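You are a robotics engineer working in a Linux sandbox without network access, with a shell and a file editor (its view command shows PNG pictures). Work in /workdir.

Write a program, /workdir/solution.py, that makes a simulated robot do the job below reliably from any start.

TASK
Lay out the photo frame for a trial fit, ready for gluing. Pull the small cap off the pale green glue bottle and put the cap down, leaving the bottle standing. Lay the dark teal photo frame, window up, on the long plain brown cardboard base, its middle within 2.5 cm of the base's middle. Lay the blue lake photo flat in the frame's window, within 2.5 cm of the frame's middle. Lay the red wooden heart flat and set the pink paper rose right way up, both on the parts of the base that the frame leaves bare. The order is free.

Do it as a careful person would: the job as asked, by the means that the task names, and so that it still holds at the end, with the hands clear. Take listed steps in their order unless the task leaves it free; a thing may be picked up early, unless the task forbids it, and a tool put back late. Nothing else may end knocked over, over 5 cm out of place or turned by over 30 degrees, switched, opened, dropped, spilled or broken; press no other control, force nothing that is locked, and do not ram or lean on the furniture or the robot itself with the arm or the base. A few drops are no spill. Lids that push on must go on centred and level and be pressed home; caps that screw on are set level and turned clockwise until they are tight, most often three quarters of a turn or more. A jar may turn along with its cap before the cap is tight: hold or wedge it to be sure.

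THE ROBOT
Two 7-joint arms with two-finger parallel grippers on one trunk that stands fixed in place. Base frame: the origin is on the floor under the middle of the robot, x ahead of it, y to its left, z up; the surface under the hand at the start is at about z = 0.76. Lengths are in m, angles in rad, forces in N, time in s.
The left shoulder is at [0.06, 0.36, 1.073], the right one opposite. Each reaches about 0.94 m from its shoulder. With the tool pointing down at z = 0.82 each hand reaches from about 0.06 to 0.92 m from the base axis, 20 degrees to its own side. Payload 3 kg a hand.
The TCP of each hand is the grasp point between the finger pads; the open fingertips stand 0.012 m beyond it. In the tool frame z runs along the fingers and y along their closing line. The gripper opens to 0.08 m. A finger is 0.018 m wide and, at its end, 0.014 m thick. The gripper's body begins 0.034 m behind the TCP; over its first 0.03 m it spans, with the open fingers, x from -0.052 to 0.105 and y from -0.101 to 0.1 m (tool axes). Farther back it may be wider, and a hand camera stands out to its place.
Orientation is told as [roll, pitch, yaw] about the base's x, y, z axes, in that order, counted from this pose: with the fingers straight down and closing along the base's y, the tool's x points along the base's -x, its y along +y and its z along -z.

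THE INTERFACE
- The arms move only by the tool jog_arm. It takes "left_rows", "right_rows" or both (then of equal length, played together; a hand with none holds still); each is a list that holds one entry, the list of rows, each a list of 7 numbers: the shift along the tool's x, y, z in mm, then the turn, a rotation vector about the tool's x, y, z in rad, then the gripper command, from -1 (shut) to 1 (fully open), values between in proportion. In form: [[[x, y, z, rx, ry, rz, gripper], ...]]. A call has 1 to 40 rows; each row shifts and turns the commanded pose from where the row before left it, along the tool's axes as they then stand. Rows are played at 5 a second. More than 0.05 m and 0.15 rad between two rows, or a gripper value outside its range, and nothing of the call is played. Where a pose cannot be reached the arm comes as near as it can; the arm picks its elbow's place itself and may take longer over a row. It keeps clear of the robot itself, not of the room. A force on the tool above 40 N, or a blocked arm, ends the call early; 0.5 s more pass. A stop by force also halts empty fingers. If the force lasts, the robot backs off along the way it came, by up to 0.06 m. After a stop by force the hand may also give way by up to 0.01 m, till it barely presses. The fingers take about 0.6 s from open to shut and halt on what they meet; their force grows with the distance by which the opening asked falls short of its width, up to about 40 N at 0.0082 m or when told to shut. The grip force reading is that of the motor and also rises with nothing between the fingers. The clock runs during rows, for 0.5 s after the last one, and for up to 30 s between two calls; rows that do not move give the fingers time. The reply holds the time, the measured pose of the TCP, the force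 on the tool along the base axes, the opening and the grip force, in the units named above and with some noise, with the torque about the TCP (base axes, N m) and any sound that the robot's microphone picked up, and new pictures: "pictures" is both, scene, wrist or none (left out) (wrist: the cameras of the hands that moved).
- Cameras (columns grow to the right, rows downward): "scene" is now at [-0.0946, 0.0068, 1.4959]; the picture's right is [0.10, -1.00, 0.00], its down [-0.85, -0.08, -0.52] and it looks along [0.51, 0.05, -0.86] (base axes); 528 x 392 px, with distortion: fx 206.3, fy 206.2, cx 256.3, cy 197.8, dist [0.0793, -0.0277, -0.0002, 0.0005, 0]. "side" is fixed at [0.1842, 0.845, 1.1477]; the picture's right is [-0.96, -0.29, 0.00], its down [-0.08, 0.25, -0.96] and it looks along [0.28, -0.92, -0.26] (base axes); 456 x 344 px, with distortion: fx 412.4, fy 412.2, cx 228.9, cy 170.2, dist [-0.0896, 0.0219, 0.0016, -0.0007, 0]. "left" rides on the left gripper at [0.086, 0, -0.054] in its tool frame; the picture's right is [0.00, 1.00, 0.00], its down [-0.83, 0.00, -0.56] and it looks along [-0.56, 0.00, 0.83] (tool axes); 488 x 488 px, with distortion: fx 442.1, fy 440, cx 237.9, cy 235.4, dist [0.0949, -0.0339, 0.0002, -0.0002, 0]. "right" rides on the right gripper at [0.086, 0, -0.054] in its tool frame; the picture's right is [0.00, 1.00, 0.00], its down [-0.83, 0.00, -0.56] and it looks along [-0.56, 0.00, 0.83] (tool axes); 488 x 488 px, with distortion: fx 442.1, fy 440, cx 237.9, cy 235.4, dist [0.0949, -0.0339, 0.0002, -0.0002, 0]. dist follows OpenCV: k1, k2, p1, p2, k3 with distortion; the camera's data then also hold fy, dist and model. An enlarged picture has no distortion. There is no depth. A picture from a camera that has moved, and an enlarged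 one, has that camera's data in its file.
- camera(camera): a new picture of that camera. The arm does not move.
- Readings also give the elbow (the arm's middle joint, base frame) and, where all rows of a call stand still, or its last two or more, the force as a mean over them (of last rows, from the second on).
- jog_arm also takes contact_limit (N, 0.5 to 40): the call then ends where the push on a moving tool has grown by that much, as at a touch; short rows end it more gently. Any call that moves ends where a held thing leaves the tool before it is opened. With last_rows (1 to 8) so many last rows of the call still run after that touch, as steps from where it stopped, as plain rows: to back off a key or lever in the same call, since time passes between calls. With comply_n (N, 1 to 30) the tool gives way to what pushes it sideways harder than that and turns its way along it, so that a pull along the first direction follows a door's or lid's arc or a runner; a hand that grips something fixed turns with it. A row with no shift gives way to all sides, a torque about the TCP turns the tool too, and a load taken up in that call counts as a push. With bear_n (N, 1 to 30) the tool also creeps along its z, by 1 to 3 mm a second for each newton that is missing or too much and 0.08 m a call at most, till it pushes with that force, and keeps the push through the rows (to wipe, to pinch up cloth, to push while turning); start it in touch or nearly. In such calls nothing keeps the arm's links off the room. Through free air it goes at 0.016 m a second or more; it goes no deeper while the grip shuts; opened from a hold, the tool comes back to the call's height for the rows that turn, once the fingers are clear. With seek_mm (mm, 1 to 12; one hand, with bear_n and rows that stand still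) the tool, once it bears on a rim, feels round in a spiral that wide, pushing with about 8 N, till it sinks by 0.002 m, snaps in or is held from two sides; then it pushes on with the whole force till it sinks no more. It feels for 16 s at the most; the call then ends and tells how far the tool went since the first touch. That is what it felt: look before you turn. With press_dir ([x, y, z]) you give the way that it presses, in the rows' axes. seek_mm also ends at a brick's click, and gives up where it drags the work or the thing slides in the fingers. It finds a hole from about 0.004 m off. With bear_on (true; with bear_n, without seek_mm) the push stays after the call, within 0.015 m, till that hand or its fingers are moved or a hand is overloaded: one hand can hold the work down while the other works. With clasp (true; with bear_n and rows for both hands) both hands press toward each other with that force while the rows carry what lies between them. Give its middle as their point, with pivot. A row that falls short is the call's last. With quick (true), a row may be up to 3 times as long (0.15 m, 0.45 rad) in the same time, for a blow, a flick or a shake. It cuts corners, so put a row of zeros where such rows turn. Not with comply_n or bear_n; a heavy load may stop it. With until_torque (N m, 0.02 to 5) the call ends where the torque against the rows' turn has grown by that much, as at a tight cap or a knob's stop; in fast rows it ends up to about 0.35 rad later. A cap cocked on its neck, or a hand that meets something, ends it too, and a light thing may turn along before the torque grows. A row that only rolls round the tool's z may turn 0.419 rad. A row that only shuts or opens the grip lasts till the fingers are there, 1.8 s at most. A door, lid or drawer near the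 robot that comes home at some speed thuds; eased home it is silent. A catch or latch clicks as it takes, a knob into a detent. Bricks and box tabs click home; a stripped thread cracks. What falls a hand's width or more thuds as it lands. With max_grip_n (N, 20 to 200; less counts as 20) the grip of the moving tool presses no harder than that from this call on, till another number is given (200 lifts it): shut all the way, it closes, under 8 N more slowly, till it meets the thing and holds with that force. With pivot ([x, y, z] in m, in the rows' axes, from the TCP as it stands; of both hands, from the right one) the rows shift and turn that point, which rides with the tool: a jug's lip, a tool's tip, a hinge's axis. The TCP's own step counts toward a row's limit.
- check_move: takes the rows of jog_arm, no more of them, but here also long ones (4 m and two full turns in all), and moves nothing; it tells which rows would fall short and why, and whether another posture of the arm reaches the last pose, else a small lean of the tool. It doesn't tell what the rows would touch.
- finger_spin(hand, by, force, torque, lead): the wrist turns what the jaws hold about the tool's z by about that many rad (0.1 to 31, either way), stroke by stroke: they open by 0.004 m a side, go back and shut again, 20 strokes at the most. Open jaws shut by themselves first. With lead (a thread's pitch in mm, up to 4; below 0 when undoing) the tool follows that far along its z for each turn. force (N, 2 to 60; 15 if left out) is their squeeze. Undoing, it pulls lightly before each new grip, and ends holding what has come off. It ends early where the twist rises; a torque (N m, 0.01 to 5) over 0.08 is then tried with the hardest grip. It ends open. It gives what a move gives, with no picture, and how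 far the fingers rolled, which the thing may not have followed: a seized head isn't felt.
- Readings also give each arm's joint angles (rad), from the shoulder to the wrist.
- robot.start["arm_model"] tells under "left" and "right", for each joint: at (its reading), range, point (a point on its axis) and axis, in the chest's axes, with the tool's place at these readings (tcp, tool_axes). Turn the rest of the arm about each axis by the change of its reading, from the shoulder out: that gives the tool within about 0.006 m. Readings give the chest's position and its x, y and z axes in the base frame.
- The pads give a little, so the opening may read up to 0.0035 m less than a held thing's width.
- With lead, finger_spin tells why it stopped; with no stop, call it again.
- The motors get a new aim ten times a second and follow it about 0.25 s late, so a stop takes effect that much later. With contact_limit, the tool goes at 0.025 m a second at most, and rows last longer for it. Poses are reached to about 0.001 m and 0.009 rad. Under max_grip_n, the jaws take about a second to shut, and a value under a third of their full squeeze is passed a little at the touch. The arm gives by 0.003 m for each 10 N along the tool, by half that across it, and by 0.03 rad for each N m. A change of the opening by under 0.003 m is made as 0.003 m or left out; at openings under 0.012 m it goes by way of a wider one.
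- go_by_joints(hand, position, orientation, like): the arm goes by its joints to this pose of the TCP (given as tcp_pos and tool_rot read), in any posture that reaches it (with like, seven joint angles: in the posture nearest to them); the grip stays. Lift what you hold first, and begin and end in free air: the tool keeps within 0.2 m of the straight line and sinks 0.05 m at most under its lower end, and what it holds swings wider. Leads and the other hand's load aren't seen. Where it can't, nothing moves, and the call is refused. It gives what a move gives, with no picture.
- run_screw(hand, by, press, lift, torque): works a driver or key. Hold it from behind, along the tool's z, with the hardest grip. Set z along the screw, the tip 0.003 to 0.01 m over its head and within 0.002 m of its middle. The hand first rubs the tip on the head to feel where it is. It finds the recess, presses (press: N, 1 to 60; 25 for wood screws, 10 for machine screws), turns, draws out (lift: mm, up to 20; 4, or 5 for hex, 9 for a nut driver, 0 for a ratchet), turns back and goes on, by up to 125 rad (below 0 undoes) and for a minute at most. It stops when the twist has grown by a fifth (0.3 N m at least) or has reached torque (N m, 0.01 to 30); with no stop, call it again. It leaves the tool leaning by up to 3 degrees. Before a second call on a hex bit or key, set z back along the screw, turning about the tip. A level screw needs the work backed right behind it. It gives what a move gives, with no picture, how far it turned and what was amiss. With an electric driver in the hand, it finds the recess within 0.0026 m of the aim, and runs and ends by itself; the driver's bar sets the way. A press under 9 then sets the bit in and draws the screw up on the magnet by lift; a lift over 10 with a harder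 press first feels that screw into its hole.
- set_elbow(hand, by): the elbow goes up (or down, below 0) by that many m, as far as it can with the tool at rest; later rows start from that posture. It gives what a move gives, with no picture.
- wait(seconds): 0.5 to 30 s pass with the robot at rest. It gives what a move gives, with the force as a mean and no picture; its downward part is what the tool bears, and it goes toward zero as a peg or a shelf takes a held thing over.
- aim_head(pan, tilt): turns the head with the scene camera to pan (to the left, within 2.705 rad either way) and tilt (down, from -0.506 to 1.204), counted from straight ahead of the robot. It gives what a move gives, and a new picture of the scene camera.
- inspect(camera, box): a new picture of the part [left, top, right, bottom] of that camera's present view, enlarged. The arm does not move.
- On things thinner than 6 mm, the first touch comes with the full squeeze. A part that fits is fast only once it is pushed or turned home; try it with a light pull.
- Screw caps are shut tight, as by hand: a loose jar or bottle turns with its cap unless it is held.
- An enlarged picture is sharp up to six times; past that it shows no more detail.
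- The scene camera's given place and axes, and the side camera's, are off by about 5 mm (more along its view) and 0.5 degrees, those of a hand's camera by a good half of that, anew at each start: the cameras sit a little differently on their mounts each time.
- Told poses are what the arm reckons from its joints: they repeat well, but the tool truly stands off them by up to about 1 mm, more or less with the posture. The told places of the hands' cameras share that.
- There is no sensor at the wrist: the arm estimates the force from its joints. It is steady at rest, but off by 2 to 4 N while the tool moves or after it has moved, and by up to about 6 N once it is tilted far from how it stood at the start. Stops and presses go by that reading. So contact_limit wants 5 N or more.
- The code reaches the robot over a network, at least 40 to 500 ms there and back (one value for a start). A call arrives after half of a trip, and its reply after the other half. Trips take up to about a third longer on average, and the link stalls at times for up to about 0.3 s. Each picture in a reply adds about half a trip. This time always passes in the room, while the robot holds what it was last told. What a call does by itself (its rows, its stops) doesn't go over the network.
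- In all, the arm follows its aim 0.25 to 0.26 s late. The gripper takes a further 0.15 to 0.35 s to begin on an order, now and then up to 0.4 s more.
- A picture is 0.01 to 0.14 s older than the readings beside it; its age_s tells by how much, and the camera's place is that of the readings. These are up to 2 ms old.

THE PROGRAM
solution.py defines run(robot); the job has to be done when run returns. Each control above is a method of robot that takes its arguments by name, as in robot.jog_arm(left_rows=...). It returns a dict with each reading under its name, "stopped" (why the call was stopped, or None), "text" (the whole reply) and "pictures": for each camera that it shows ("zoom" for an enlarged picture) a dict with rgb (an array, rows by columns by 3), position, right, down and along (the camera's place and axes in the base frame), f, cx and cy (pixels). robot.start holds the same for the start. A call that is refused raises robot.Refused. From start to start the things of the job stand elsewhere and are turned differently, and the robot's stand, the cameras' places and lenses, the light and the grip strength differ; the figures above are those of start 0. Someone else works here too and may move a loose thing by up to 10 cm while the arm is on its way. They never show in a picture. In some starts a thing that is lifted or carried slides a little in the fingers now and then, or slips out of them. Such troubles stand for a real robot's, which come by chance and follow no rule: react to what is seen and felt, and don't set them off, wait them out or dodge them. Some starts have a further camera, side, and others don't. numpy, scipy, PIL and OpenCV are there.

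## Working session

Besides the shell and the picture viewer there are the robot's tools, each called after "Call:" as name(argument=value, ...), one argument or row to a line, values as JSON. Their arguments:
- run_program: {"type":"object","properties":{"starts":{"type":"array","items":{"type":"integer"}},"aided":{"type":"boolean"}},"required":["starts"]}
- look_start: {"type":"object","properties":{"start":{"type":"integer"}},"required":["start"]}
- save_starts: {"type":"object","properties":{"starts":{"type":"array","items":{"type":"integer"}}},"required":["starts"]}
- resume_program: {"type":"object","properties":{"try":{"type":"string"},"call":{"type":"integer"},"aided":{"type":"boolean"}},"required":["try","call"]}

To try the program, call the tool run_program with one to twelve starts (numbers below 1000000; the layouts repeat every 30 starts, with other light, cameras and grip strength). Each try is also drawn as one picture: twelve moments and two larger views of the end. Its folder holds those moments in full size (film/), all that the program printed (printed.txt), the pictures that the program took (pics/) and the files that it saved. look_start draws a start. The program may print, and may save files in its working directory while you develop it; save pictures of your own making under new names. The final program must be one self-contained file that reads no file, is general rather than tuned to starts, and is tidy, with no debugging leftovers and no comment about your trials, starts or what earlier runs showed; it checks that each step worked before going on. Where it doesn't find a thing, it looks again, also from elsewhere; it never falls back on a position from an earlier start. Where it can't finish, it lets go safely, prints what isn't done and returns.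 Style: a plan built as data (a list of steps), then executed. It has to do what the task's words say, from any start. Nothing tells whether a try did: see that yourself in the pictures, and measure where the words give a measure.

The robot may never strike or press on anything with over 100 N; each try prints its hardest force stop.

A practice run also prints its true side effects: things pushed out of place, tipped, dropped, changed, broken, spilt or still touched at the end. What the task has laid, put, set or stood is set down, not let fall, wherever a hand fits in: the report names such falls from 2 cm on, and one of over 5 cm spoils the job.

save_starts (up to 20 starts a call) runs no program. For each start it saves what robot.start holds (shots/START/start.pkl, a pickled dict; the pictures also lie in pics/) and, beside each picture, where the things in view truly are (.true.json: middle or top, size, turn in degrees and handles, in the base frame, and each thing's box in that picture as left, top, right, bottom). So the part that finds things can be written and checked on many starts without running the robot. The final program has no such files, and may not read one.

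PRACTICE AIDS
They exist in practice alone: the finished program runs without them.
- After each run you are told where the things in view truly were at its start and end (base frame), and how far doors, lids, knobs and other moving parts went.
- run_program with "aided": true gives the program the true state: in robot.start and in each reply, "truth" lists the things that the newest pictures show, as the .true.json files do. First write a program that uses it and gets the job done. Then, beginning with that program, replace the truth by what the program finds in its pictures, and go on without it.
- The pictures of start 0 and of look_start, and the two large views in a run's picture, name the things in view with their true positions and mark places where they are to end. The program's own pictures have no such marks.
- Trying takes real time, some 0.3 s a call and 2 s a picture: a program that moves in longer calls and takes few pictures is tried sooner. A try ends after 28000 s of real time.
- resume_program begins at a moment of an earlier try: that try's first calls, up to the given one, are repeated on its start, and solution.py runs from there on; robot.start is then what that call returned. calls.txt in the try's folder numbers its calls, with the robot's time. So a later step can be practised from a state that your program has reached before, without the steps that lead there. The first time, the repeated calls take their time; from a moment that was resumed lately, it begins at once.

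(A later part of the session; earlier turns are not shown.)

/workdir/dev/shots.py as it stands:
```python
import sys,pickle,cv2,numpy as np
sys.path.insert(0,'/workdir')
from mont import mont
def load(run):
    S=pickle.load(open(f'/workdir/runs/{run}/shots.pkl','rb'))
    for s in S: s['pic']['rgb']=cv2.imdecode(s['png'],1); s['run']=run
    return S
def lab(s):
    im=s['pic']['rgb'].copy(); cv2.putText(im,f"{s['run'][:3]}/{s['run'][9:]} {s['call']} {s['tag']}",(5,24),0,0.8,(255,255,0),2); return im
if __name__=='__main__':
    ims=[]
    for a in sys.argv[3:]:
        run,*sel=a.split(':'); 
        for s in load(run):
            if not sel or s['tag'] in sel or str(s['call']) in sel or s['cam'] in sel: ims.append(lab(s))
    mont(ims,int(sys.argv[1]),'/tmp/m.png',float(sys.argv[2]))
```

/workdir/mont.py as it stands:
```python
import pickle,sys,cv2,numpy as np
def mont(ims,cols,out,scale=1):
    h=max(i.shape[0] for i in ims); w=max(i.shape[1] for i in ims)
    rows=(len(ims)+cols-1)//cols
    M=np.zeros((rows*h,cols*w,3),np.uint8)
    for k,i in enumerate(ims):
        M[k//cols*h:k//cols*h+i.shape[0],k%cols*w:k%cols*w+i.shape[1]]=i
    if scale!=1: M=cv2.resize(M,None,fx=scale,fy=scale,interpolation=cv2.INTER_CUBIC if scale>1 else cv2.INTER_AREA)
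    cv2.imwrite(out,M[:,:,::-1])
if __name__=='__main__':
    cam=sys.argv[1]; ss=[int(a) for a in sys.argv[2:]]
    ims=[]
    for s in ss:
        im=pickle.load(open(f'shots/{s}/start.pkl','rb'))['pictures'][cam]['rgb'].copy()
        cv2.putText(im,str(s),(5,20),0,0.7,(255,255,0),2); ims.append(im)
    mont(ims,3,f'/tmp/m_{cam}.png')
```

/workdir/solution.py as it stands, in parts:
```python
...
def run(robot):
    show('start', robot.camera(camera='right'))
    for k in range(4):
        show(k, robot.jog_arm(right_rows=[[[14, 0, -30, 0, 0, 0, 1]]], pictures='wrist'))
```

```bash
cd /workdir; for r in 014_start2 015_start51; do echo == $r; grep -E ' (jog|go_) l |bottle' runs/$r/log.txt | cut -c1-150; done; for r in runs/015_*; do echo $r $(grep -c 'seated False' $r/log.txt) $(sed -n '/STEP lay the photo/,$p' $r/log.txt | grep -A1 -E 'see [0-9]+ photo.* 0\.77[0-9] ' | grep -o 'seated.*' | cut -c8 | tr -d '\n'); done
```

```text
== 014_start2
  2 t=5.6 jog l n=9 p=[0.419, 0.4503, 1.1498] F=[-0.7, -0.7, -0.3] op=0.0801 
 survey bottle 0.82 [0.8525 0.0408 0.76  ] 0.0 err [-6.5  2.8  0. ] -0.0
STEP hold the bottle 14
  15 t=34.2 jog l n=18 p=[0.7795, 0.1418, 0.9545] F=[0.6, 1.3, -1.2] op=0.0801 
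 see 16 bottle 0.81 [0.8605 0.038  0.76  ] 0.0 err [1.5 0.  0. ] -0.0
  17 t=37.7 jog l n=9 p=[0.8113, 0.1007, 0.8387] F=[1.4, 1.3, -0.4] op=0.0801 
 see 18 bottle 0.66 [0.8621 0.036  0.76  ] 0.0 err [ 3.1 -2.   0. ] -0.0
  19 t=39.8 jog l n=3 p=[0.8362, 0.0694, 0.8322] F=[1.5, 1.8, -1.1] op=0.0801 
 see 20 bottle 0.75 [0.8615 0.0367 0.76  ] 0.0 err [ 2.5 -1.3  0. ] -0.0
  21 t=43.4 jog l n=10 p=[0.8613, 0.0376, 0.8297] F=[2.1, 2.4, -0.9] op=0.0801 
  22 t=46.9 jog l n=4 p=[0.8611, 0.0377, 0.8295] F=[2.0, 2.5, -0.8] op=0.0377 
  23 t=55.8 jog l n=40 p=[0.5024, 0.3014, 0.8424] F=[1.2, 0.0, -1.8] op=0.0377 
  24 t=56.9 jog l n=1 p=[0.5037, 0.2993, 0.8383] F=[1.1, 0.4, -1.9] op=0.0377 
  25 t=59.4 jog l n=8 p=[0.5025, 0.3005, 0.8301] F=[0.4, 0.8, -2.0] op=0.0377 
 see 27 bottle 0.76 [0.5047 0.3008 0.76  ] 0.0 err [ 2.7 -1.2  0. ] -0.0
STEP stand the bottle back in its place 172
  173 t=390.7 jog l n=39 p=[0.8615, 0.0388, 0.8434] F=[1.4, 1.1, -1.8] op=0.038 
  174 t=391.9 jog l n=1 p=[0.8617, 0.0383, 0.8426] F=[2.3, 2.5, 4.1] op=0.038 
  175 t=393.8 jog l n=12 p=[0.8615, 0.0381, 0.8427] F=[2.3, 1.3, -0.4] op=0.038 stopped in row 5 (left hand): the force on the tool changed by as much
  176 t=395.1 jog l n=2 p=[0.8609, 0.0382, 0.8451] F=[1.7, 2.1, -1.5] op=0.038 
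  177 t=397.5 jog l n=14 p=[0.8615, 0.0377, 0.8427] F=[1.9, 1.9, -0.1] op=0.038 stopped in row 7 (left hand): the force on the tool changed by as much
  178 t=398.6 jog l n=1 p=[0.8607, 0.0381, 0.8434] F=[1.9, 1.9, -1.3] op=0.038 
  179 t=400.3 jog l n=2 p=[0.8607, 0.038, 0.8435] F=[1.9, 2.1, -0.3] op=0.0796 
  180 t=402.5 jog l n=7 p=[0.8119, 0.1009, 0.852] F=[2.2, 0.6, -1.1] op=0.0796 
 see 181 bottle 0.34 NONE
PRINT Trying to stand the bottle back in its place: the bottle does not show where it was stood.
  182 t=406.5 jog l n=12 p=[0.7746, 0.1472, 0.9692] F=[2.7, 1.3, -1.6] op=0.0796 
  184 t=414.3 jog l n=18 p=[0.4188, 0.4478, 1.1492] F=[-0.8, -0.5, -0.7] op=0.0796 
 survey bottle 0.49 [0.8492 0.0449 0.76  ] 0.0 err [7.2 3.9 0. ] -0.0
  190 t=423.8 jog l n=22 p=[0.7244, 0.027, 0.9574] F=[0.6, 1.0, -1.9] op=0.0796 
 see 191 bottle 0.78 [0.8475 0.0413 0.76  ] 0.0 err [5.5 0.3 0. ] -0.0
  192 t=427.3 jog l n=9 p=[0.7678, 0.0302, 0.8376] F=[2.4, 0.9, 0.5] op=0.0796 
 see 193 bottle 0.54 [0.8505 0.0419 0.76  ] 0.0 err [8.5 0.9 0. ] -0.0
  194 t=429.4 jog l n=3 p=[0.8085, 0.036, 0.833] F=[2.3, 1.2, 0.2] op=0.0796 
 see 195 bottle 0.00 NONE
PRINT Trying to stand the bottle back in its place: the bottle is no longer where it was seen.
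  196 t=434.0 jog l n=14 p=[0.7486, 0.028, 0.9697] F=[1.7, 1.8, -1.0] op=0.0796 
  197 t=439.4 jog l n=22 p=[0.4199, 0.4499, 1.1507] F=[-0.4, -1.3, 1.4] op=0.0796 
 survey bottle 0.51 [0.8487 0.0449 0.76  ] 0.0 err [6.7 3.9 0. ] -0.0
  203 t=449.0 jog l n=22 p=[0.7232, 0.0273, 0.9524] F=[2.2, 0.6, -0.7] op=0.0796 
 see 204 bottle 0.77 [0.8478 0.0412 0.76  ] 0.0 err [5.8 0.2 0. ] -0.0
  205 t=452.5 jog l n=9 p=[0.769, 0.0303, 0.8385] F=[3.0, 1.6, -0.8] op=0.0796 
 see 206 bottle 0.52 [0.851  0.0423 0.76  ] 0.0 err [9.  1.3 0. ] -0.0
  207 t=454.6 jog l n=3 p=[0.808, 0.0359, 0.8324] F=[2.1, 2.0, -1.3] op=0.0796 
 see 208 bottle 0.00 NONE
PRINT Trying to stand the bottle back in its place: the bottle is no longer where it was seen.
  209 t=459.0 jog l n=14 p=[0.749, 0.0276, 0.97] F=[2.4, 1.8, -1.2] op=0.0796 
  210 t=464.3 jog l n=22 p=[0.4198, 0.4486, 1.1515] F=[0.3, -1.4, 0.9] op=0.0796 
 survey bottle 0.51 [0.8486 0.0449 0.76  ] 0.0 err [6.6 3.9 0. ] -0.0
  216 t=473.9 jog l n=22 p=[0.7236, 0.027, 0.9557] F=[1.2, 1.9, 0.2] op=0.0796 
 see 217 bottle 0.78 [0.8475 0.0411 0.76  ] 0.0 err [5.5 0.1 0. ] -0.0
  218 t=477.6 jog l n=9 p=[0.768, 0.0301, 0.8375] F=[3.1, 2.0, -0.4] op=0.0796 
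 see 219 bottle 0.52 [0.8507 0.042  0.76  ] 0.0 err [8.7 1.  0. ] -0.0
  220 t=479.7 jog l n=3 p=[0.8086, 0.0349, 0.8338] F=[3.2, 1.9, -0.5] op=0.0796 
 see 221 bottle 0.00 NONE
PRINT Trying to stand the bottle back in its place: the bottle is no longer where it was seen.
  222 t=484.1 jog l n=14 p=[0.7485, 0.0271, 0.9695] F=[2.7, 1.6, -1.3] op=0.0796 
  223 t=489.5 jog l n=22 p=[0.4175, 0.4478, 1.1487] F=[-0.3, -1.7, 1.2] op=0.0796 
 survey bottle 0.51 [0.8486 0.0449 0.76  ] 0.0 err [6.6 3.9 0. ] -0.0
  229 t=499.2 jog l n=22 p=[0.7247, 0.028, 0.9546] F=[1.5, 1.4, -1.5] op=0.0796 
 see 230 bottle 0.81 [0.8474 0.0411 0.76  ] 0.0 err [5.4 0.1 0. ] -0.0
  231 t=502.7 jog l n=9 p=[0.7694, 0.0308, 0.8375] F=[3.0, 2.1, -1.7] op=0.0796 
 see 232 bottle 0.52 [0.8511 0.042  0.76  ] 0.0 err [9.1 1.  0. ] -0.0
  233 t=504.9 jog l n=3 p=[0.8075, 0.0358, 0.8335] F=[1.5, 1.5, -1.0] op=0.0796 
 see 234 bottle 0.00 NONE
PRINT Trying to stand the bottle back in its place: the bottle is no longer where it was seen.
  235 t=509.3 jog l n=14 p=[0.7484, 0.0268, 0.9693] F=[2.4, 2.0, -1.2] op=0.0796 
  236 t=514.7 jog l n=22 p=[0.4212, 0.4501, 1.1525] F=[-0.1, -1.1, 1.1] op=0.0796 
 survey bottle 0.51 [0.8486 0.0449 0.76  ] 0.0 err [6.6 3.9 0. ] -0.0
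  242 t=524.5 jog l n=22 p=[0.726, 0.0281, 0.9566] F=[0.9, 1.5, -0.7] op=0.0796 
 see 243 bottle 0.81 [0.8474 0.0412 0.76  ] 0.0 err [5.4 0.2 0. ] -0.0
  244 t=528.0 jog l n=9 p=[0.769, 0.0302, 0.838] F=[2.7, 1.8, -0.4] op=0.0796 
 see 245 bottle 0.51 [0.8513 0.042  0.76  ] 0.0 err [9.3 1.  0. ] -0.0
  246 t=530.1 jog l n=3 p=[0.8072, 0.0362, 0.8335] F=[1.0, 1.2, -0.3] op=0.0796 
 see 247 bottle 0.00 NONE
PRINT Trying to stand the bottle back in its place: the bottle is no longer where it was seen.
  248 t=534.3 jog l n=13 p=[0.7488, 0.0284, 0.9697] F=[3.1, 1.5, -0.1] op=0.0796 
  249 t=539.8 jog l n=22 p=[0.4185, 0.4502, 1.1474] F=[-0.7, -1.7, 0.7] op=0.0796 
PRINT Not done: stand the bottle back in its place.
== 015_start51
  2 t=4.9 jog l n=6 p=[0.4203, 0.4505, 1.1496] F=[0.8, 0.0, 0.5] op=0.08 
 survey bottle 0.80 [0.7703 0.3018 0.76  ] 0.0 err [-9.7 -8.2  0. ] 0.0
STEP hold the bottle 14
  15 t=31.8 jog l n=19 p=[0.6692, 0.3813, 0.9568] F=[2.2, 0.4, 3.4] op=0.08 
 see 16 bottle 0.76 [0.7747 0.3138 0.76  ] 0.0 err [-5.3  3.8  0. ] 0.0
  17 t=35.1 jog l n=9 p=[0.7092, 0.3569, 0.8376] F=[2.3, 0.2, 3.5] op=0.08 
 see 18 bottle 0.79 [0.773  0.3146 0.76  ] 0.0 err [-7.   4.6  0. ] 0.0
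  19 t=37.3 jog l n=3 p=[0.7418, 0.3359, 0.8325] F=[2.6, -0.6, 2.0] op=0.08 
 see 20 bottle 0.90 [0.774  0.3141 0.76  ] 0.0 err [-6.   4.1  0. ] 0.0
  21 t=40.9 jog l n=10 p=[0.7748, 0.3142, 0.8294] F=[3.2, -0.5, 2.5] op=0.08 
  22 t=43.2 jog l n=4 p=[0.7748, 0.3143, 0.8294] F=[3.3, -0.3, 2.4] op=0.0376 
  23 t=49.3 jog l n=26 p=[0.4955, 0.3005, 0.843] F=[1.0, -0.5, 3.5] op=0.0376 
  24 t=50.4 jog l n=1 p=[0.4957, 0.2995, 0.8386] F=[0.8, -0.8, 3.2] op=0.0376 
  25 t=52.9 jog l n=8 p=[0.496, 0.2994, 0.8298] F=[0.7, -0.4, 6.9] op=0.0376 
 see 29 bottle 0.76 [0.4969 0.2894 0.76  ] 0.0 err [ 0.9 -3.6  0. ] -0.0
  30 t=65.2 jog l n=2 p=[0.4961, 0.2993, 0.8297] F=[1.3, -0.8, 3.8] op=0.0548 
 see 31 bottle 0.76 [0.4961 0.289  0.76  ] 0.0 err [ 0.1 -3.   0. ] -0.0
  32 t=67.3 jog l n=3 p=[0.4958, 0.29, 0.8284] F=[1.0, 0.3, 3.5] op=0.0548 
  33 t=69.3 jog l n=4 p=[0.4958, 0.2899, 0.8285] F=[1.3, -0.4, 3.7] op=0.0378 
 see 34 bottle 0.77 [0.4968 0.2887 0.76  ] 0.0 err [ 0.8 -3.3  0. ] -0.0
STEP stand the bottle back in its place 124
  125 t=276.8 jog l n=26 p=[0.775, 0.3139, 0.8417] F=[1.9, -0.4, 0.8] op=0.0378 
  126 t=277.9 jog l n=1 p=[0.7752, 0.3135, 0.8396] F=[2.0, -0.4, 1.4] op=0.0378 
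  127 t=280.6 jog l n=9 p=[0.7748, 0.3133, 0.8285] F=[1.6, -0.6, 1.3] op=0.0378 
  128 t=282.2 jog l n=2 p=[0.7748, 0.3133, 0.8285] F=[1.6, -0.7, 2.4] op=0.08 
  129 t=284.5 jog l n=7 p=[0.7084, 0.3575, 0.8373] F=[2.2, 0.1, 3.6] op=0.08 
 see 130 bottle 0.67 [0.7679 0.3179 0.76  ] 0.0 err [-5.1  2.9  0. ] 0.0
  131 t=290.1 jog l n=20 p=[0.4215, 0.4513, 1.1502] F=[0.3, -0.9, 1.4] op=0.08 
runs/015_start37 7 TT
runs/015_start39 18 FFFFFT
runs/015_start40 9 FFTT
runs/015_start41 9 FFFTTT
runs/015_start43 8 FFTT
runs/015_start44 8 FFTT
runs/015_start45 8 FFTT
runs/015_start46 8 FFTT
runs/015_start48 8 FFTT
runs/015_start50 8 FFTT
runs/015_start51 8 FFTT
runs/015_start54 13 FFTT
```

```bash
cd /workdir; for r in runs/015_*; do echo $r; sed -n '/STEP lay the photo/,$p' $r/log.txt | grep -B1 -A1 -E 'see [0-9]+ photo.* 0\.77[0-9] ' | grep -v '^--' | grep -v '^  ' | head -3 | cut -c1-110; done; cd dev; python3 - <<'E'
import re,glob,subprocess
args=[]
for r in sorted(glob.glob('/workdir/runs/015_*')):
    s=open(r+'/log.txt').read(); s=s[s.index('STEP lay the photo'):]
    m=re.search(r'see (\d+) photo.* 0\.77\d ',s); args.append(r.split('/')[-1]+':'+m.group(1))
subprocess.run(['python3','shots.py','4','0.8']+args)
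E
```

```text
runs/015_start37
 see 88 frame 0.66 [ 0.6895 -0.2034  0.77  ] -79.9 err [-1.5  1.6  0. ] 0.1
 see 88 photo 0.60 [ 0.6919 -0.2086  0.774 ] -80.0 err [-1.1  0.2  0. ] -0.1
 window [-2.1 -1.2] [1. 1. 1. 1.] 1.004 seated True
runs/015_start39
 see 84 frame 0.61 [ 0.6309 -0.2097  0.77  ] -5.0 err [-0.1  0.3  0. ] 0.0
 see 84 photo 0.68 [ 0.6337 -0.209   0.774 ] -4.6 err [-0.3  0.8  0. ] 0.4
 window [-1.1 -0.3] [0.9 0.9 1.  1. ] 1.005 seated False
runs/015_start40
 see 91 frame 0.59 [ 0.6391 -0.2633  0.77  ] -1.6 err [ 0.1 -0.3  0. ] 0.4
 see 91 photo 0.50 [ 0.6425 -0.2641  0.774 ] -4.0 err [-0.8 -0.1  0. ] -0.4
 window [-1.3 -0.9] [0.8 1.  1.  1. ] 0.998 seated False
runs/015_start41
 see 80 frame 0.60 [ 0.5795 -0.2098  0.77  ] -5.5 err [-2.5  0.2  0. ] 0.5
 see 80 photo 0.56 [ 0.5807 -0.2075  0.774 ] -4.7 err [-4.6 -0.3  0. ] 0.3
 window [-1.3 -1.1] [0.9 1.  1.  1. ] 1.003 seated False
runs/015_start43
 see 80 frame 0.60 [ 0.5496 -0.199   0.77  ] 246.0 err [0.6 1.  0. ] 0.0
 see 80 photo 0.78 [ 0.5483 -0.2013  0.774 ] -113.6 err [0.1 1.7 0. ] -0.2
 window [-1.9 -1.1] [0.9 1.  0.8 1. ] 1.003 seated False
runs/015_start44
 see 81 frame 0.60 [ 0.5962 -0.1783  0.77  ] 79.7 err [ 1.2 -1.3  0. ] 0.7
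 see 81 photo 0.75 [ 0.5978 -0.1846  0.774 ] -99.9 err [0.8 0.1 0. ] 0.2
 window [-0.6 -1.4] [1.  1.  1.  0.8] 1.007 seated False
runs/015_start45
 see 91 frame 0.57 [ 0.6818 -0.2106  0.77  ] -5.0 err [ 0.8 -0.6  0. ] -0.0
 see 91 photo 0.56 [ 0.6844 -0.21    0.774 ] -4.6 err [-0.4 -0.2  0. ] -0.1
 window [-1.3 -1. ] [0.9 1.  1.  1. ] 1.0 seated False
runs/015_start46
 see 80 frame 0.57 [ 0.631  -0.2128  0.77  ] -6.5 err [-2.  -1.8  0. ] -0.5
 see 80 photo 0.51 [ 0.634  -0.2126  0.774 ] -6.9 err [-2.2 -1.6  0. ] -0.4
 window [-1.3 -0.8] [0.9 1.  1.  1. ] 1.004 seated False
runs/015_start48
 see 85 frame 0.56 [ 0.6813 -0.2617  0.77  ] -5.4 err [-1.7 -0.7  0. ] -0.4
 see 85 photo 0.44 [ 0.6842 -0.261   0.774 ] -5.3 err [-1.8 -0.5  0. ] 0.0
 window [-1.3 -0.7] [0.9 1.  1.  1. ] 1.001 seated False
runs/015_start50
 see 82 frame 0.57 [ 0.6811 -0.1563  0.77  ] -4.9 err [0.1 1.7 0. ] 0.1
 see 82 photo 0.52 [ 0.684  -0.1571  0.774 ] -5.5 err [-1.   2.2  0. ] 0.2
 window [-1.3 -1.2] [0.9 1.  1.  1. ] 0.999 seated False
runs/015_start51
 see 86 frame 0.62 [ 0.6956 -0.1803  0.77  ] 72.8 err [-1.4 -1.3  0. ] -0.2
 see 86 photo 0.70 [ 0.6963 -0.1869  0.774 ] -107.0 err [-1.2  0.3  0. ] -0.2
 window [-0.5 -1.5] [1.  1.  1.  0.9] 1.007 seated False
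runs/015_start54
 see 129 frame 0.61 [ 0.6068 -0.2127  0.77  ] 267.9 err [-0.2  1.3  0. ] -0.1
 see 129 photo 0.74 [ 0.6061 -0.2156  0.774 ] -91.8 err [-0.4  1.2  0. ] 0.0
 window [-1.4 -1.3] [0.9 1.  1.  1. ] 1.001 seated False
```

View /tmp/m.png

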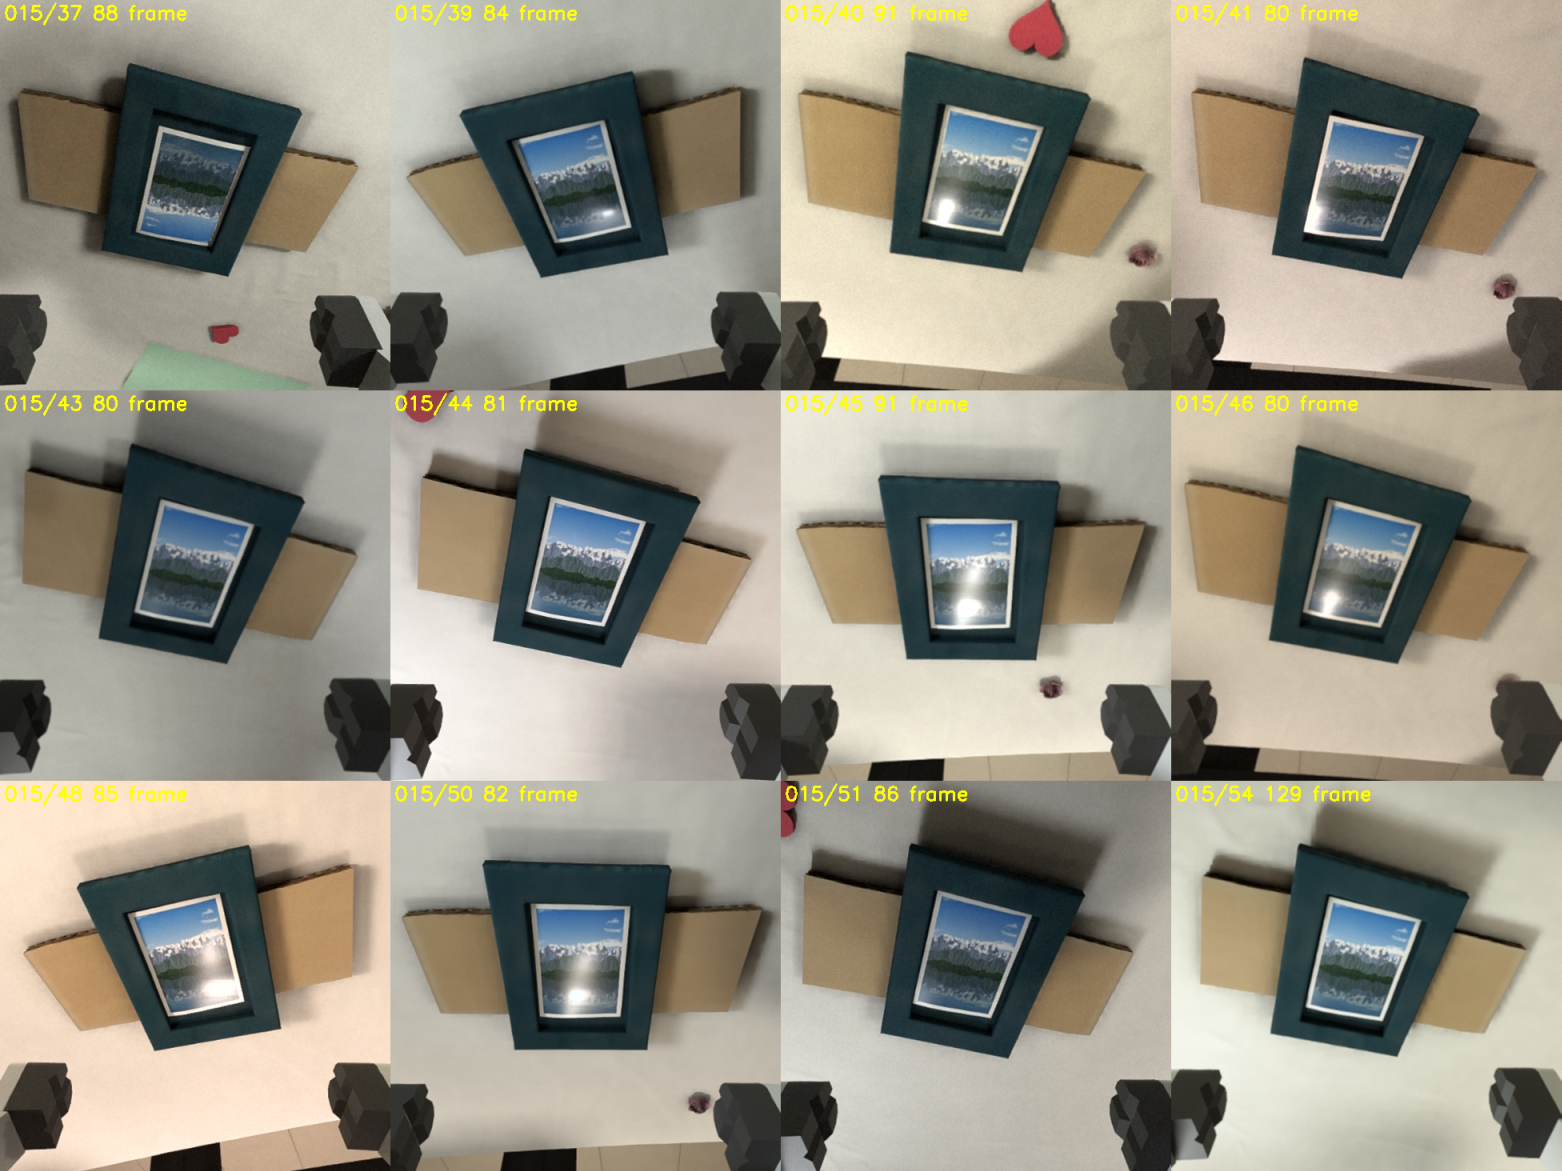

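```bash
cd /workdir; for r in 015_start41 015_start45 015_start43 015_start48; do echo == $r; sed -n '/STEP lay the heart/,/STEP take the right/p' runs/$r/log.txt | grep -v -E 'see [0-9]+ (frame|base|photo)|window' | cut -c1-125 | sed 's/ jog r//; s/stopped in row/STOP/' | head -44; done
```

```text
== 015_start41
STEP lay the heart on the base 100
  101 t=206.3 n=5 p=[0.8027, -0.2512, 0.8559] F=[0.1, -0.4, 0.2] op=0.0798 
 see 102 heart 0.88 [ 0.7958 -0.2402  0.76  ] 213.0 err [-3.2 -1.2  0. ] -2.0
  103 t=210.3 n=13 p=[0.7831, -0.2494, 0.8573] F=[0.8, 0.4, 0.4] op=0.0798 
 see 104 heart 0.88 [ 0.796  -0.2398  0.76  ] 216.0 err [-3.  -0.8  0. ] 1.0
  105 t=212.7 n=6 p=[0.7906, -0.2429, 0.789] F=[-0.6, 0.3, 1.9] op=0.0498 
  106 t=216.8 n=17 p=[0.7912, -0.2432, 0.7719] F=[-1.5, -1.0, 5.7] op=0.0498 
  107 t=217.7 n=1 p=[0.7914, -0.2433, 0.7719] F=[-0.5, -0.7, 4.6] op=0.0498 
  108 t=219.0 n=4 p=[0.7914, -0.2432, 0.7719] F=[-0.7, 0.3, 1.1] op=0.0357 STOP 1 (right hand): the force on 
  109 t=223.5 n=19 p=[0.5853, -0.1303, 0.8032] F=[1.2, -0.1, -0.7] op=0.0 
  110 t=224.6 n=2 p=[0.5841, -0.1295, 0.7932] F=[0.3, -0.5, 2.6] op=0.0 
  111 t=227.1 n=9 p=[0.5849, -0.1291, 0.7832] F=[0.7, 1.2, 2.2] op=0.0 
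PRINT Trying to lay the heart on the base: the heart is not in the fingers (opening 0.0000 m).
  112 t=228.6 n=4 p=[0.585, -0.1291, 0.7834] F=[0.7, 1.3, 2.2] op=0.0 
  113 t=229.9 n=2 p=[0.585, -0.1291, 0.7834] F=[0.7, 1.3, 2.2] op=0.0199 
  114 t=233.2 n=13 p=[0.5847, -0.1293, 0.9693] F=[-0.2, -0.5, -0.9] op=0.0199 
  115 t=235.1 n=6 p=[0.577, -0.3265, 1.0081] F=[0.6, 1.8, 1.5] op=0.0796 
 see 116 heart 0.00 NONE
  117 t=238.1 n=8 p=[0.4792, -0.2673, 1.0084] F=[1.8, -1.5, 0.9] op=0.0796 
 see 118 heart 0.00 NONE
  119 t=241.0 n=8 p=[0.4794, -0.1533, 1.0101] F=[-0.1, -0.6, 1.5] op=0.0796 
  121 t=244.1 n=9 p=[0.4207, -0.4503, 1.1483] F=[1.0, 1.2, -0.6] op=0.0796 
 survey heart 0.87 [ 0.7925 -0.2419  0.76  ] 0.0 err [-6.5 -2.9  0. ] 145.0
  127 t=252.4 go_ r n=0 p=[0.7813, -0.231, 0.9702] F=[0.8, 0.0, 0.4] op=0.0796 
  128 t=254.0 n=4 p=[0.7822, -0.2318, 0.8567] F=[0.4, -1.0, 0.0] op=0.0796 
 see 129 heart 0.87 [ 0.7972 -0.2398  0.76  ] 216.0 err [-1.8 -0.8  0. ] 1.0
  130 t=256.1 n=3 p=[0.7816, -0.2318, 0.9704] F=[0.8, 0.5, 0.3] op=0.0796 
  131 t=261.2 n=10 p=[0.8001, -0.2244, 0.8565] F=[-1.2, -0.4, 0.9] op=0.0796 
 see 132 heart 0.95 [ 0.7965 -0.2402  0.76  ] 222.0 err [-2.5 -1.2  0. ] 7.0
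  133 t=263.6 n=6 p=[0.7931, -0.2387, 0.789] F=[0.0, -0.9, 2.7] op=0.0496 
  134 t=267.7 n=17 p=[0.7934, -0.2391, 0.772] F=[-0.4, -0.4, 5.8] op=0.0498 
  135 t=268.6 n=1 p=[0.7934, -0.2391, 0.772] F=[0.0, -0.2, 4.6] op=0.0496 
  136 t=270.1 n=4 p=[0.7926, -0.239, 0.7721] F=[1.0, 0.9, 2.6] op=0.0288 STOP 1 (right hand): the force on th
  137 t=274.6 n=19 p=[0.5836, -0.1246, 0.8024] F=[1.8, -0.2, 0.6] op=0.0277 
  138 t=275.5 n=1 p=[0.5839, -0.1241, 0.7926] F=[0.4, -0.2, 2.4] op=0.0277 
  139 t=277.8 n=8 p=[0.5827, -0.1236, 0.7837] F=[0.3, -0.1, 2.1] op=0.0277 
  140 t=279.3 n=2 p=[0.5827, -0.1236, 0.7837] F=[0.2, -0.3, 2.0] op=0.0437 
  141 t=280.8 n=4 p=[0.5824, -0.124, 0.8333] F=[0.9, 0.1, -0.8] op=0.0437 
  142 t=282.6 n=5 p=[0.5224, -0.1107, 1.0088] F=[2.2, 0.6, 0.2] op=0.0798 
 see 143 heart 0.88 [ 0.5838 -0.1276  0.77  ] 219.0 err [-2.2 -2.6  0. ] 1.0
STEP set the rose on the base 143
  144 t=285.7 n=7 p=[0.4799, -0.3435, 0.8615] F=[0.5, 1.1, 1.0] op=0.0798 
 see 145 rose 0.80 [ 0.4827 -0.3587  0.76  ] 0.0 err [-0.3  0.3  0. ] -0.0
  146 t=288.0 n=6 p=[0.4833, -0.3579, 0.7893] F=[-0.7, -1.0, 2.2] op=0.0426 
== 015_start45
STEP lay the heart on the base 101
  102 t=225.7 n=1 p=[0.7418, -0.2172, 0.97] F=[0.9, -0.5, 0.3] op=0.0799 
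  103 t=230.3 n=9 p=[0.8585, -0.2411, 0.8586] F=[1.2, 2.1, -0.2] op=0.0799 
 see 104 heart 0.89 [ 0.8514 -0.2426  0.76  ] 105.0 err [-0.6  1.4  0. ] 3.0
  105 t=232.9 n=5 p=[0.8531, -0.24, 0.7898] F=[1.3, -0.2, -0.2] op=0.0497 
  106 t=237.2 n=16 p=[0.8542, -0.2387, 0.7742] F=[1.0, 0.1, 1.9] op=0.0497 STOP 16 (right hand): the force on
  107 t=238.2 n=1 p=[0.8542, -0.2388, 0.7743] F=[1.0, -0.1, 1.6] op=0.0497 
  108 t=240.9 n=4 p=[0.8541, -0.2388, 0.7752] F=[1.4, -0.8, 0.6] op=0.0266 
  109 t=242.3 n=16 p=[0.8532, -0.2385, 0.8035] F=[0.9, -0.3, 0.3] op=0.0104 STOP 3 (right hand): the held thi
PRINT Trying to lay the heart on the base: the right hand did not get there: STOP 3 (right hand): the held thing le
  110 t=243.9 n=4 p=[0.8531, -0.2384, 0.8033] F=[0.8, 0.2, -0.2] op=0.0 
  111 t=245.6 n=2 p=[0.8531, -0.2384, 0.8034] F=[0.8, 0.1, -0.2] op=0.0202 
  112 t=249.1 n=13 p=[0.848, -0.2358, 0.9693] F=[0.0, 0.9, -0.3] op=0.0202 
  113 t=251.3 n=3 p=[0.7821, -0.2693, 1.0085] F=[0.9, 0.2, -0.4] op=0.0796 
  115 t=256.6 n=6 p=[0.8497, -0.2351, 0.8592] F=[1.2, 0.8, 1.1] op=0.0796 
 see 116 heart 0.88 [ 0.8534 -0.2394  0.76  ] 111.0 err [-0.6  1.6  0. ] 3.0
  117 t=259.1 n=3 p=[0.8494, -0.2351, 0.9686] F=[0.2, -1.0, 0.0] op=0.0796 
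  118 t=263.4 n=6 p=[0.8494, -0.2374, 0.8584] F=[1.3, 0.2, -0.8] op=0.0796 
 see 119 heart 0.89 [ 0.8533 -0.2395  0.76  ] 111.0 err [-0.7  1.5  0. ] 3.0
  120 t=266.0 n=5 p=[0.8552, -0.2362, 0.7914] F=[0.6, -0.3, 0.3] op=0.0497 
  121 t=270.3 n=17 p=[0.855, -0.2355, 0.7741] F=[1.5, 0.5, 5.4] op=0.0497 
  122 t=271.4 n=1 p=[0.855, -0.2355, 0.7741] F=[1.4, 0.5, 5.4] op=0.0497 
  123 t=274.1 n=4 p=[0.8549, -0.2354, 0.7741] F=[1.7, 0.4, 5.4] op=0.0266 
  124 t=278.3 n=17 p=[0.6898, -0.1259, 0.8012] F=[1.3, -1.3, -0.5] op=0.0266 
  125 t=279.4 n=1 p=[0.6898, -0.1244, 0.7947] F=[0.6, -0.6, 0.3] op=0.0266 
  126 t=282.0 n=9 p=[0.6896, -0.1245, 0.7846] F=[2.9, -0.3, -0.6] op=0.0266 
  127 t=283.8 n=2 p=[0.6897, -0.1247, 0.7846] F=[2.9, -0.5, -0.7] op=0.0428 
  128 t=285.4 n=4 p=[0.6899, -0.125, 0.8344] F=[0.3, -0.9, -1.3] op=0.0428 
  129 t=287.7 n=7 p=[0.6784, -0.328, 1.0078] F=[0.8, 0.4, -0.9] op=0.0799 
 see 130 heart 0.90 [ 0.6882 -0.1233  0.77  ] 54.0 err [2.2 2.7 0. ] 1.0
STEP set the rose on the base 130
  131 t=290.8 n=6 p=[0.542, -0.292, 0.8614] F=[1.1, -1.3, 2.3] op=0.0799 
 see 132 rose 0.80 [ 0.5416 -0.2765  0.76  ] 0.0 err [ 1.6 -0.5  0. ] -0.0
  133 t=293.5 n=6 p=[0.5416, -0.2766, 0.7887] F=[1.8, 0.2, 1.1] op=0.0428 
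  134 t=297.8 n=17 p=[0.5423, -0.2767, 0.7724] F=[0.7, -0.8, 2.3] op=0.0428 
  135 t=298.9 n=1 p=[0.5427, -0.2767, 0.7724] F=[-0.2, -1.0, 5.7] op=0.0428 
  136 t=300.5 n=4 p=[0.5407, -0.2767, 0.7727] F=[0.2, -0.4, 0.6] op=0.0252 STOP 1 (right hand): the force on 
  137 t=303.8 n=12 p=[0.6754, -0.2963, 0.8031] F=[-1.0, 0.2, 1.2] op=0.0 
  138 t=305.1 n=2 p=[0.675, -0.2953, 0.7931] F=[1.5, -0.3, 1.3] op=0.0 
  139 t=307.8 n=9 p=[0.6734, -0.295, 0.783] F=[1.9, 1.4, 1.2] op=0.0 
PRINT Trying to set the rose on the base: the rose is not in the fingers (opening 0.0000 m).
  140 t=309.4 n=4 p=[0.6735, -0.295, 0.7832] F=[1.9, 1.4, 1.2] op=0.0 
  141 t=311.1 n=2 p=[0.6744, -0.2947, 0.783] F=[1.8, 1.3, 1.3] op=0.0202 
  142 t=314.8 n=14 p=[0.6738, -0.2951, 0.9707] F=[1.8, -0.5, -1.1] op=0.0202 
== 015_start43
STEP lay the heart on the base 90
  91 t=202.5 n=7 p=[0.744, -0.2354, 0.8571] F=[-0.5, 1.8, 0.8] op=0.08 
 see 92 heart 0.87 [ 0.7493 -0.2188  0.76  ] 42.0 err [2.3 3.2 0. ] 3.0
  93 t=205.2 n=6 p=[0.7539, -0.2143, 0.7897] F=[0.7, -0.7, 0.2] op=0.0499 
  94 t=209.5 n=17 p=[0.7542, -0.2151, 0.7723] F=[-0.3, 0.8, 0.4] op=0.0499 STOP 17 (right hand): the force on
  95 t=210.6 n=1 p=[0.7542, -0.2151, 0.7723] F=[-0.5, 0.7, 0.4] op=0.0499 
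  96 t=213.4 n=4 p=[0.7542, -0.2151, 0.7723] F=[-0.2, 0.4, 0.3] op=0.0307 
  97 t=216.6 n=12 p=[0.6343, -0.2357, 0.803] F=[0.3, 1.1, -0.1] op=0.0307 
  98 t=217.8 n=2 p=[0.634, -0.2359, 0.7932] F=[0.3, 0.5, 1.3] op=0.0307 
  99 t=220.5 n=9 p=[0.6341, -0.2354, 0.7825] F=[0.9, -1.1, 1.4] op=0.0307 
  100 t=222.1 n=2 p=[0.6341, -0.2354, 0.7826] F=[0.7, -1.1, 1.5] op=0.0466 
  101 t=223.8 n=4 p=[0.6341, -0.2361, 0.8332] F=[0.5, 0.2, -0.1] op=0.0466 
  102 t=226.0 n=7 p=[0.4342, -0.2001, 1.0092] F=[0.9, 1.4, -1.0] op=0.0796 
 see 103 heart 0.89 [ 0.6281 -0.2332  0.77  ] 342.0 err [ 3.1 -1.2  0. ] 3.0
STEP set the rose on the base 103
  104 t=229.1 n=6 p=[0.4484, -0.3417, 0.8619] F=[0.1, 0.2, 0.3] op=0.0796 
 see 105 rose 0.74 [ 0.4623 -0.3457  0.76  ] 0.0 err [0.3 0.3 0. ] -0.0
  106 t=231.8 n=6 p=[0.4621, -0.3447, 0.7885] F=[0.2, -0.3, 0.7] op=0.0428 
  107 t=236.0 n=16 p=[0.4624, -0.3467, 0.7721] F=[-0.6, 0.1, 1.2] op=0.0428 STOP 16 (right hand): the force o
  108 t=237.1 n=1 p=[0.4624, -0.3466, 0.7721] F=[-0.5, 0.4, 1.2] op=0.0428 
  109 t=239.7 n=4 p=[0.4622, -0.3464, 0.7734] F=[-0.4, 1.1, 0.5] op=0.0226 
  110 t=243.6 n=15 p=[0.4697, -0.1655, 0.8024] F=[-0.2, 0.1, 0.8] op=0.0226 
  111 t=244.7 n=1 p=[0.4707, -0.1655, 0.7929] F=[1.1, 0.6, 0.6] op=0.0226 
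  112 t=247.4 n=9 p=[0.4706, -0.1664, 0.7834] F=[2.1, 0.7, 0.5] op=0.0226 
  113 t=248.9 n=2 p=[0.4705, -0.1664, 0.7834] F=[2.1, 0.7, 0.4] op=0.0385 
  114 t=250.6 n=4 p=[0.4699, -0.1661, 0.8329] F=[0.5, 0.6, 0.4] op=0.0385 
  115 t=252.6 n=5 p=[0.4477, -0.1439, 1.0092] F=[0.7, -0.2, -0.4] op=0.08 
 see 116 heart 0.90 [ 0.6277 -0.2333  0.77  ] 339.0 err [ 2.7 -1.3  0. ] 0.0
 see 116 rose 0.76 [ 0.4696 -0.1663  0.77  ] 0.0 err [-0.4 -0.3  0. ] -0.0
STEP take the right hand clear 116
== 015_start48
STEP lay the heart on the base 95
  96 t=191.6 n=1 p=[0.737, -0.281, 0.9698] F=[1.9, 1.9, 1.0] op=0.08 
  97 t=196.2 n=8 p=[0.8711, -0.3725, 0.8583] F=[1.0, 2.3, 3.8] op=0.08 
 see 98 heart 0.88 [ 0.8673 -0.3727  0.76  ] 345.0 err [ 0.3 -1.7  0. ] 3.0
  99 t=198.1 n=5 p=[0.8722, -0.3741, 0.79] F=[0.2, 0.7, 2.6] op=0.0499 
  100 t=201.9 n=16 p=[0.8724, -0.3742, 0.774] F=[-1.2, 2.2, 7.2] op=0.0499 
  101 t=202.7 n=1 p=[0.8724, -0.3742, 0.774] F=[-1.2, 2.1, 7.1] op=0.0499 
  102 t=205.1 n=4 p=[0.8732, -0.3733, 0.774] F=[0.4, 3.7, 10.1] op=0.0306 
  103 t=210.3 n=22 p=[0.6917, -0.172, 0.8019] F=[1.8, 0.5, 0.4] op=0.0306 
  104 t=211.1 n=1 p=[0.6925, -0.1713, 0.795] F=[0.7, 0.1, 2.5] op=0.0306 
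  105 t=213.5 n=9 p=[0.6927, -0.172, 0.785] F=[3.0, 0.0, 3.1] op=0.0306 
  106 t=214.8 n=2 p=[0.6926, -0.1718, 0.785] F=[3.0, 0.1, 2.9] op=0.0467 
  107 t=216.2 n=4 p=[0.6929, -0.1716, 0.8342] F=[1.5, 2.5, 1.0] op=0.0467 
  108 t=218.1 n=5 p=[0.7808, -0.2028, 1.01] F=[0.3, 2.1, 0.8] op=0.0796 
 see 109 heart 0.90 [ 0.6881 -0.1736  0.77  ] 42.0 err [0.1 1.4 0. ] 0.0
STEP set the rose on the base 109
  110 t=222.3 n=15 p=[0.5356, -0.4759, 0.8594] F=[3.6, 2.2, 0.4] op=0.0796 
 see 111 rose 0.81 [ 0.5312 -0.4602  0.76  ] 0.0 err [-1.8 -0.2  0. ] -0.0
  112 t=224.3 n=6 p=[0.5313, -0.4598, 0.7889] F=[1.5, -1.2, 2.5] op=0.0426 
  113 t=228.6 n=17 p=[0.5313, -0.4599, 0.7725] F=[0.7, -0.8, 2.7] op=0.0426 STOP 17 (right hand): the force o
  114 t=229.4 n=1 p=[0.5313, -0.4599, 0.7725] F=[0.7, -0.9, 2.6] op=0.0426 
  115 t=231.8 n=4 p=[0.5313, -0.4599, 0.7729] F=[0.9, 1.1, 2.0] op=0.0225 
  116 t=236.3 n=16 p=[0.6711, -0.3456, 0.803] F=[0.6, 0.6, 2.2] op=0.0225 
  117 t=237.3 n=2 p=[0.6713, -0.3458, 0.7931] F=[0.9, 2.3, 2.1] op=0.0225 
  118 t=239.8 n=9 p=[0.6713, -0.3454, 0.783] F=[1.1, 1.7, 2.5] op=0.0225 
  119 t=240.9 n=2 p=[0.6713, -0.3454, 0.783] F=[1.1, 1.7, 2.5] op=0.0386 
  120 t=242.3 n=4 p=[0.6711, -0.346, 0.8333] F=[2.0, 0.7, 0.9] op=0.0386 
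  121 t=244.2 n=5 p=[0.6788, -0.3772, 1.0089] F=[1.7, 0.9, 2.4] op=0.08 
 see 122 heart 0.95 [ 0.6894 -0.1719  0.77  ] 42.0 err [1.4 3.1 0. ] 0.0
 see 122 rose 0.78 [ 0.671  -0.3459  0.77  ] 0.0 err [0.  0.1 0. ] -0.0
STEP take the right hand clear 122
```

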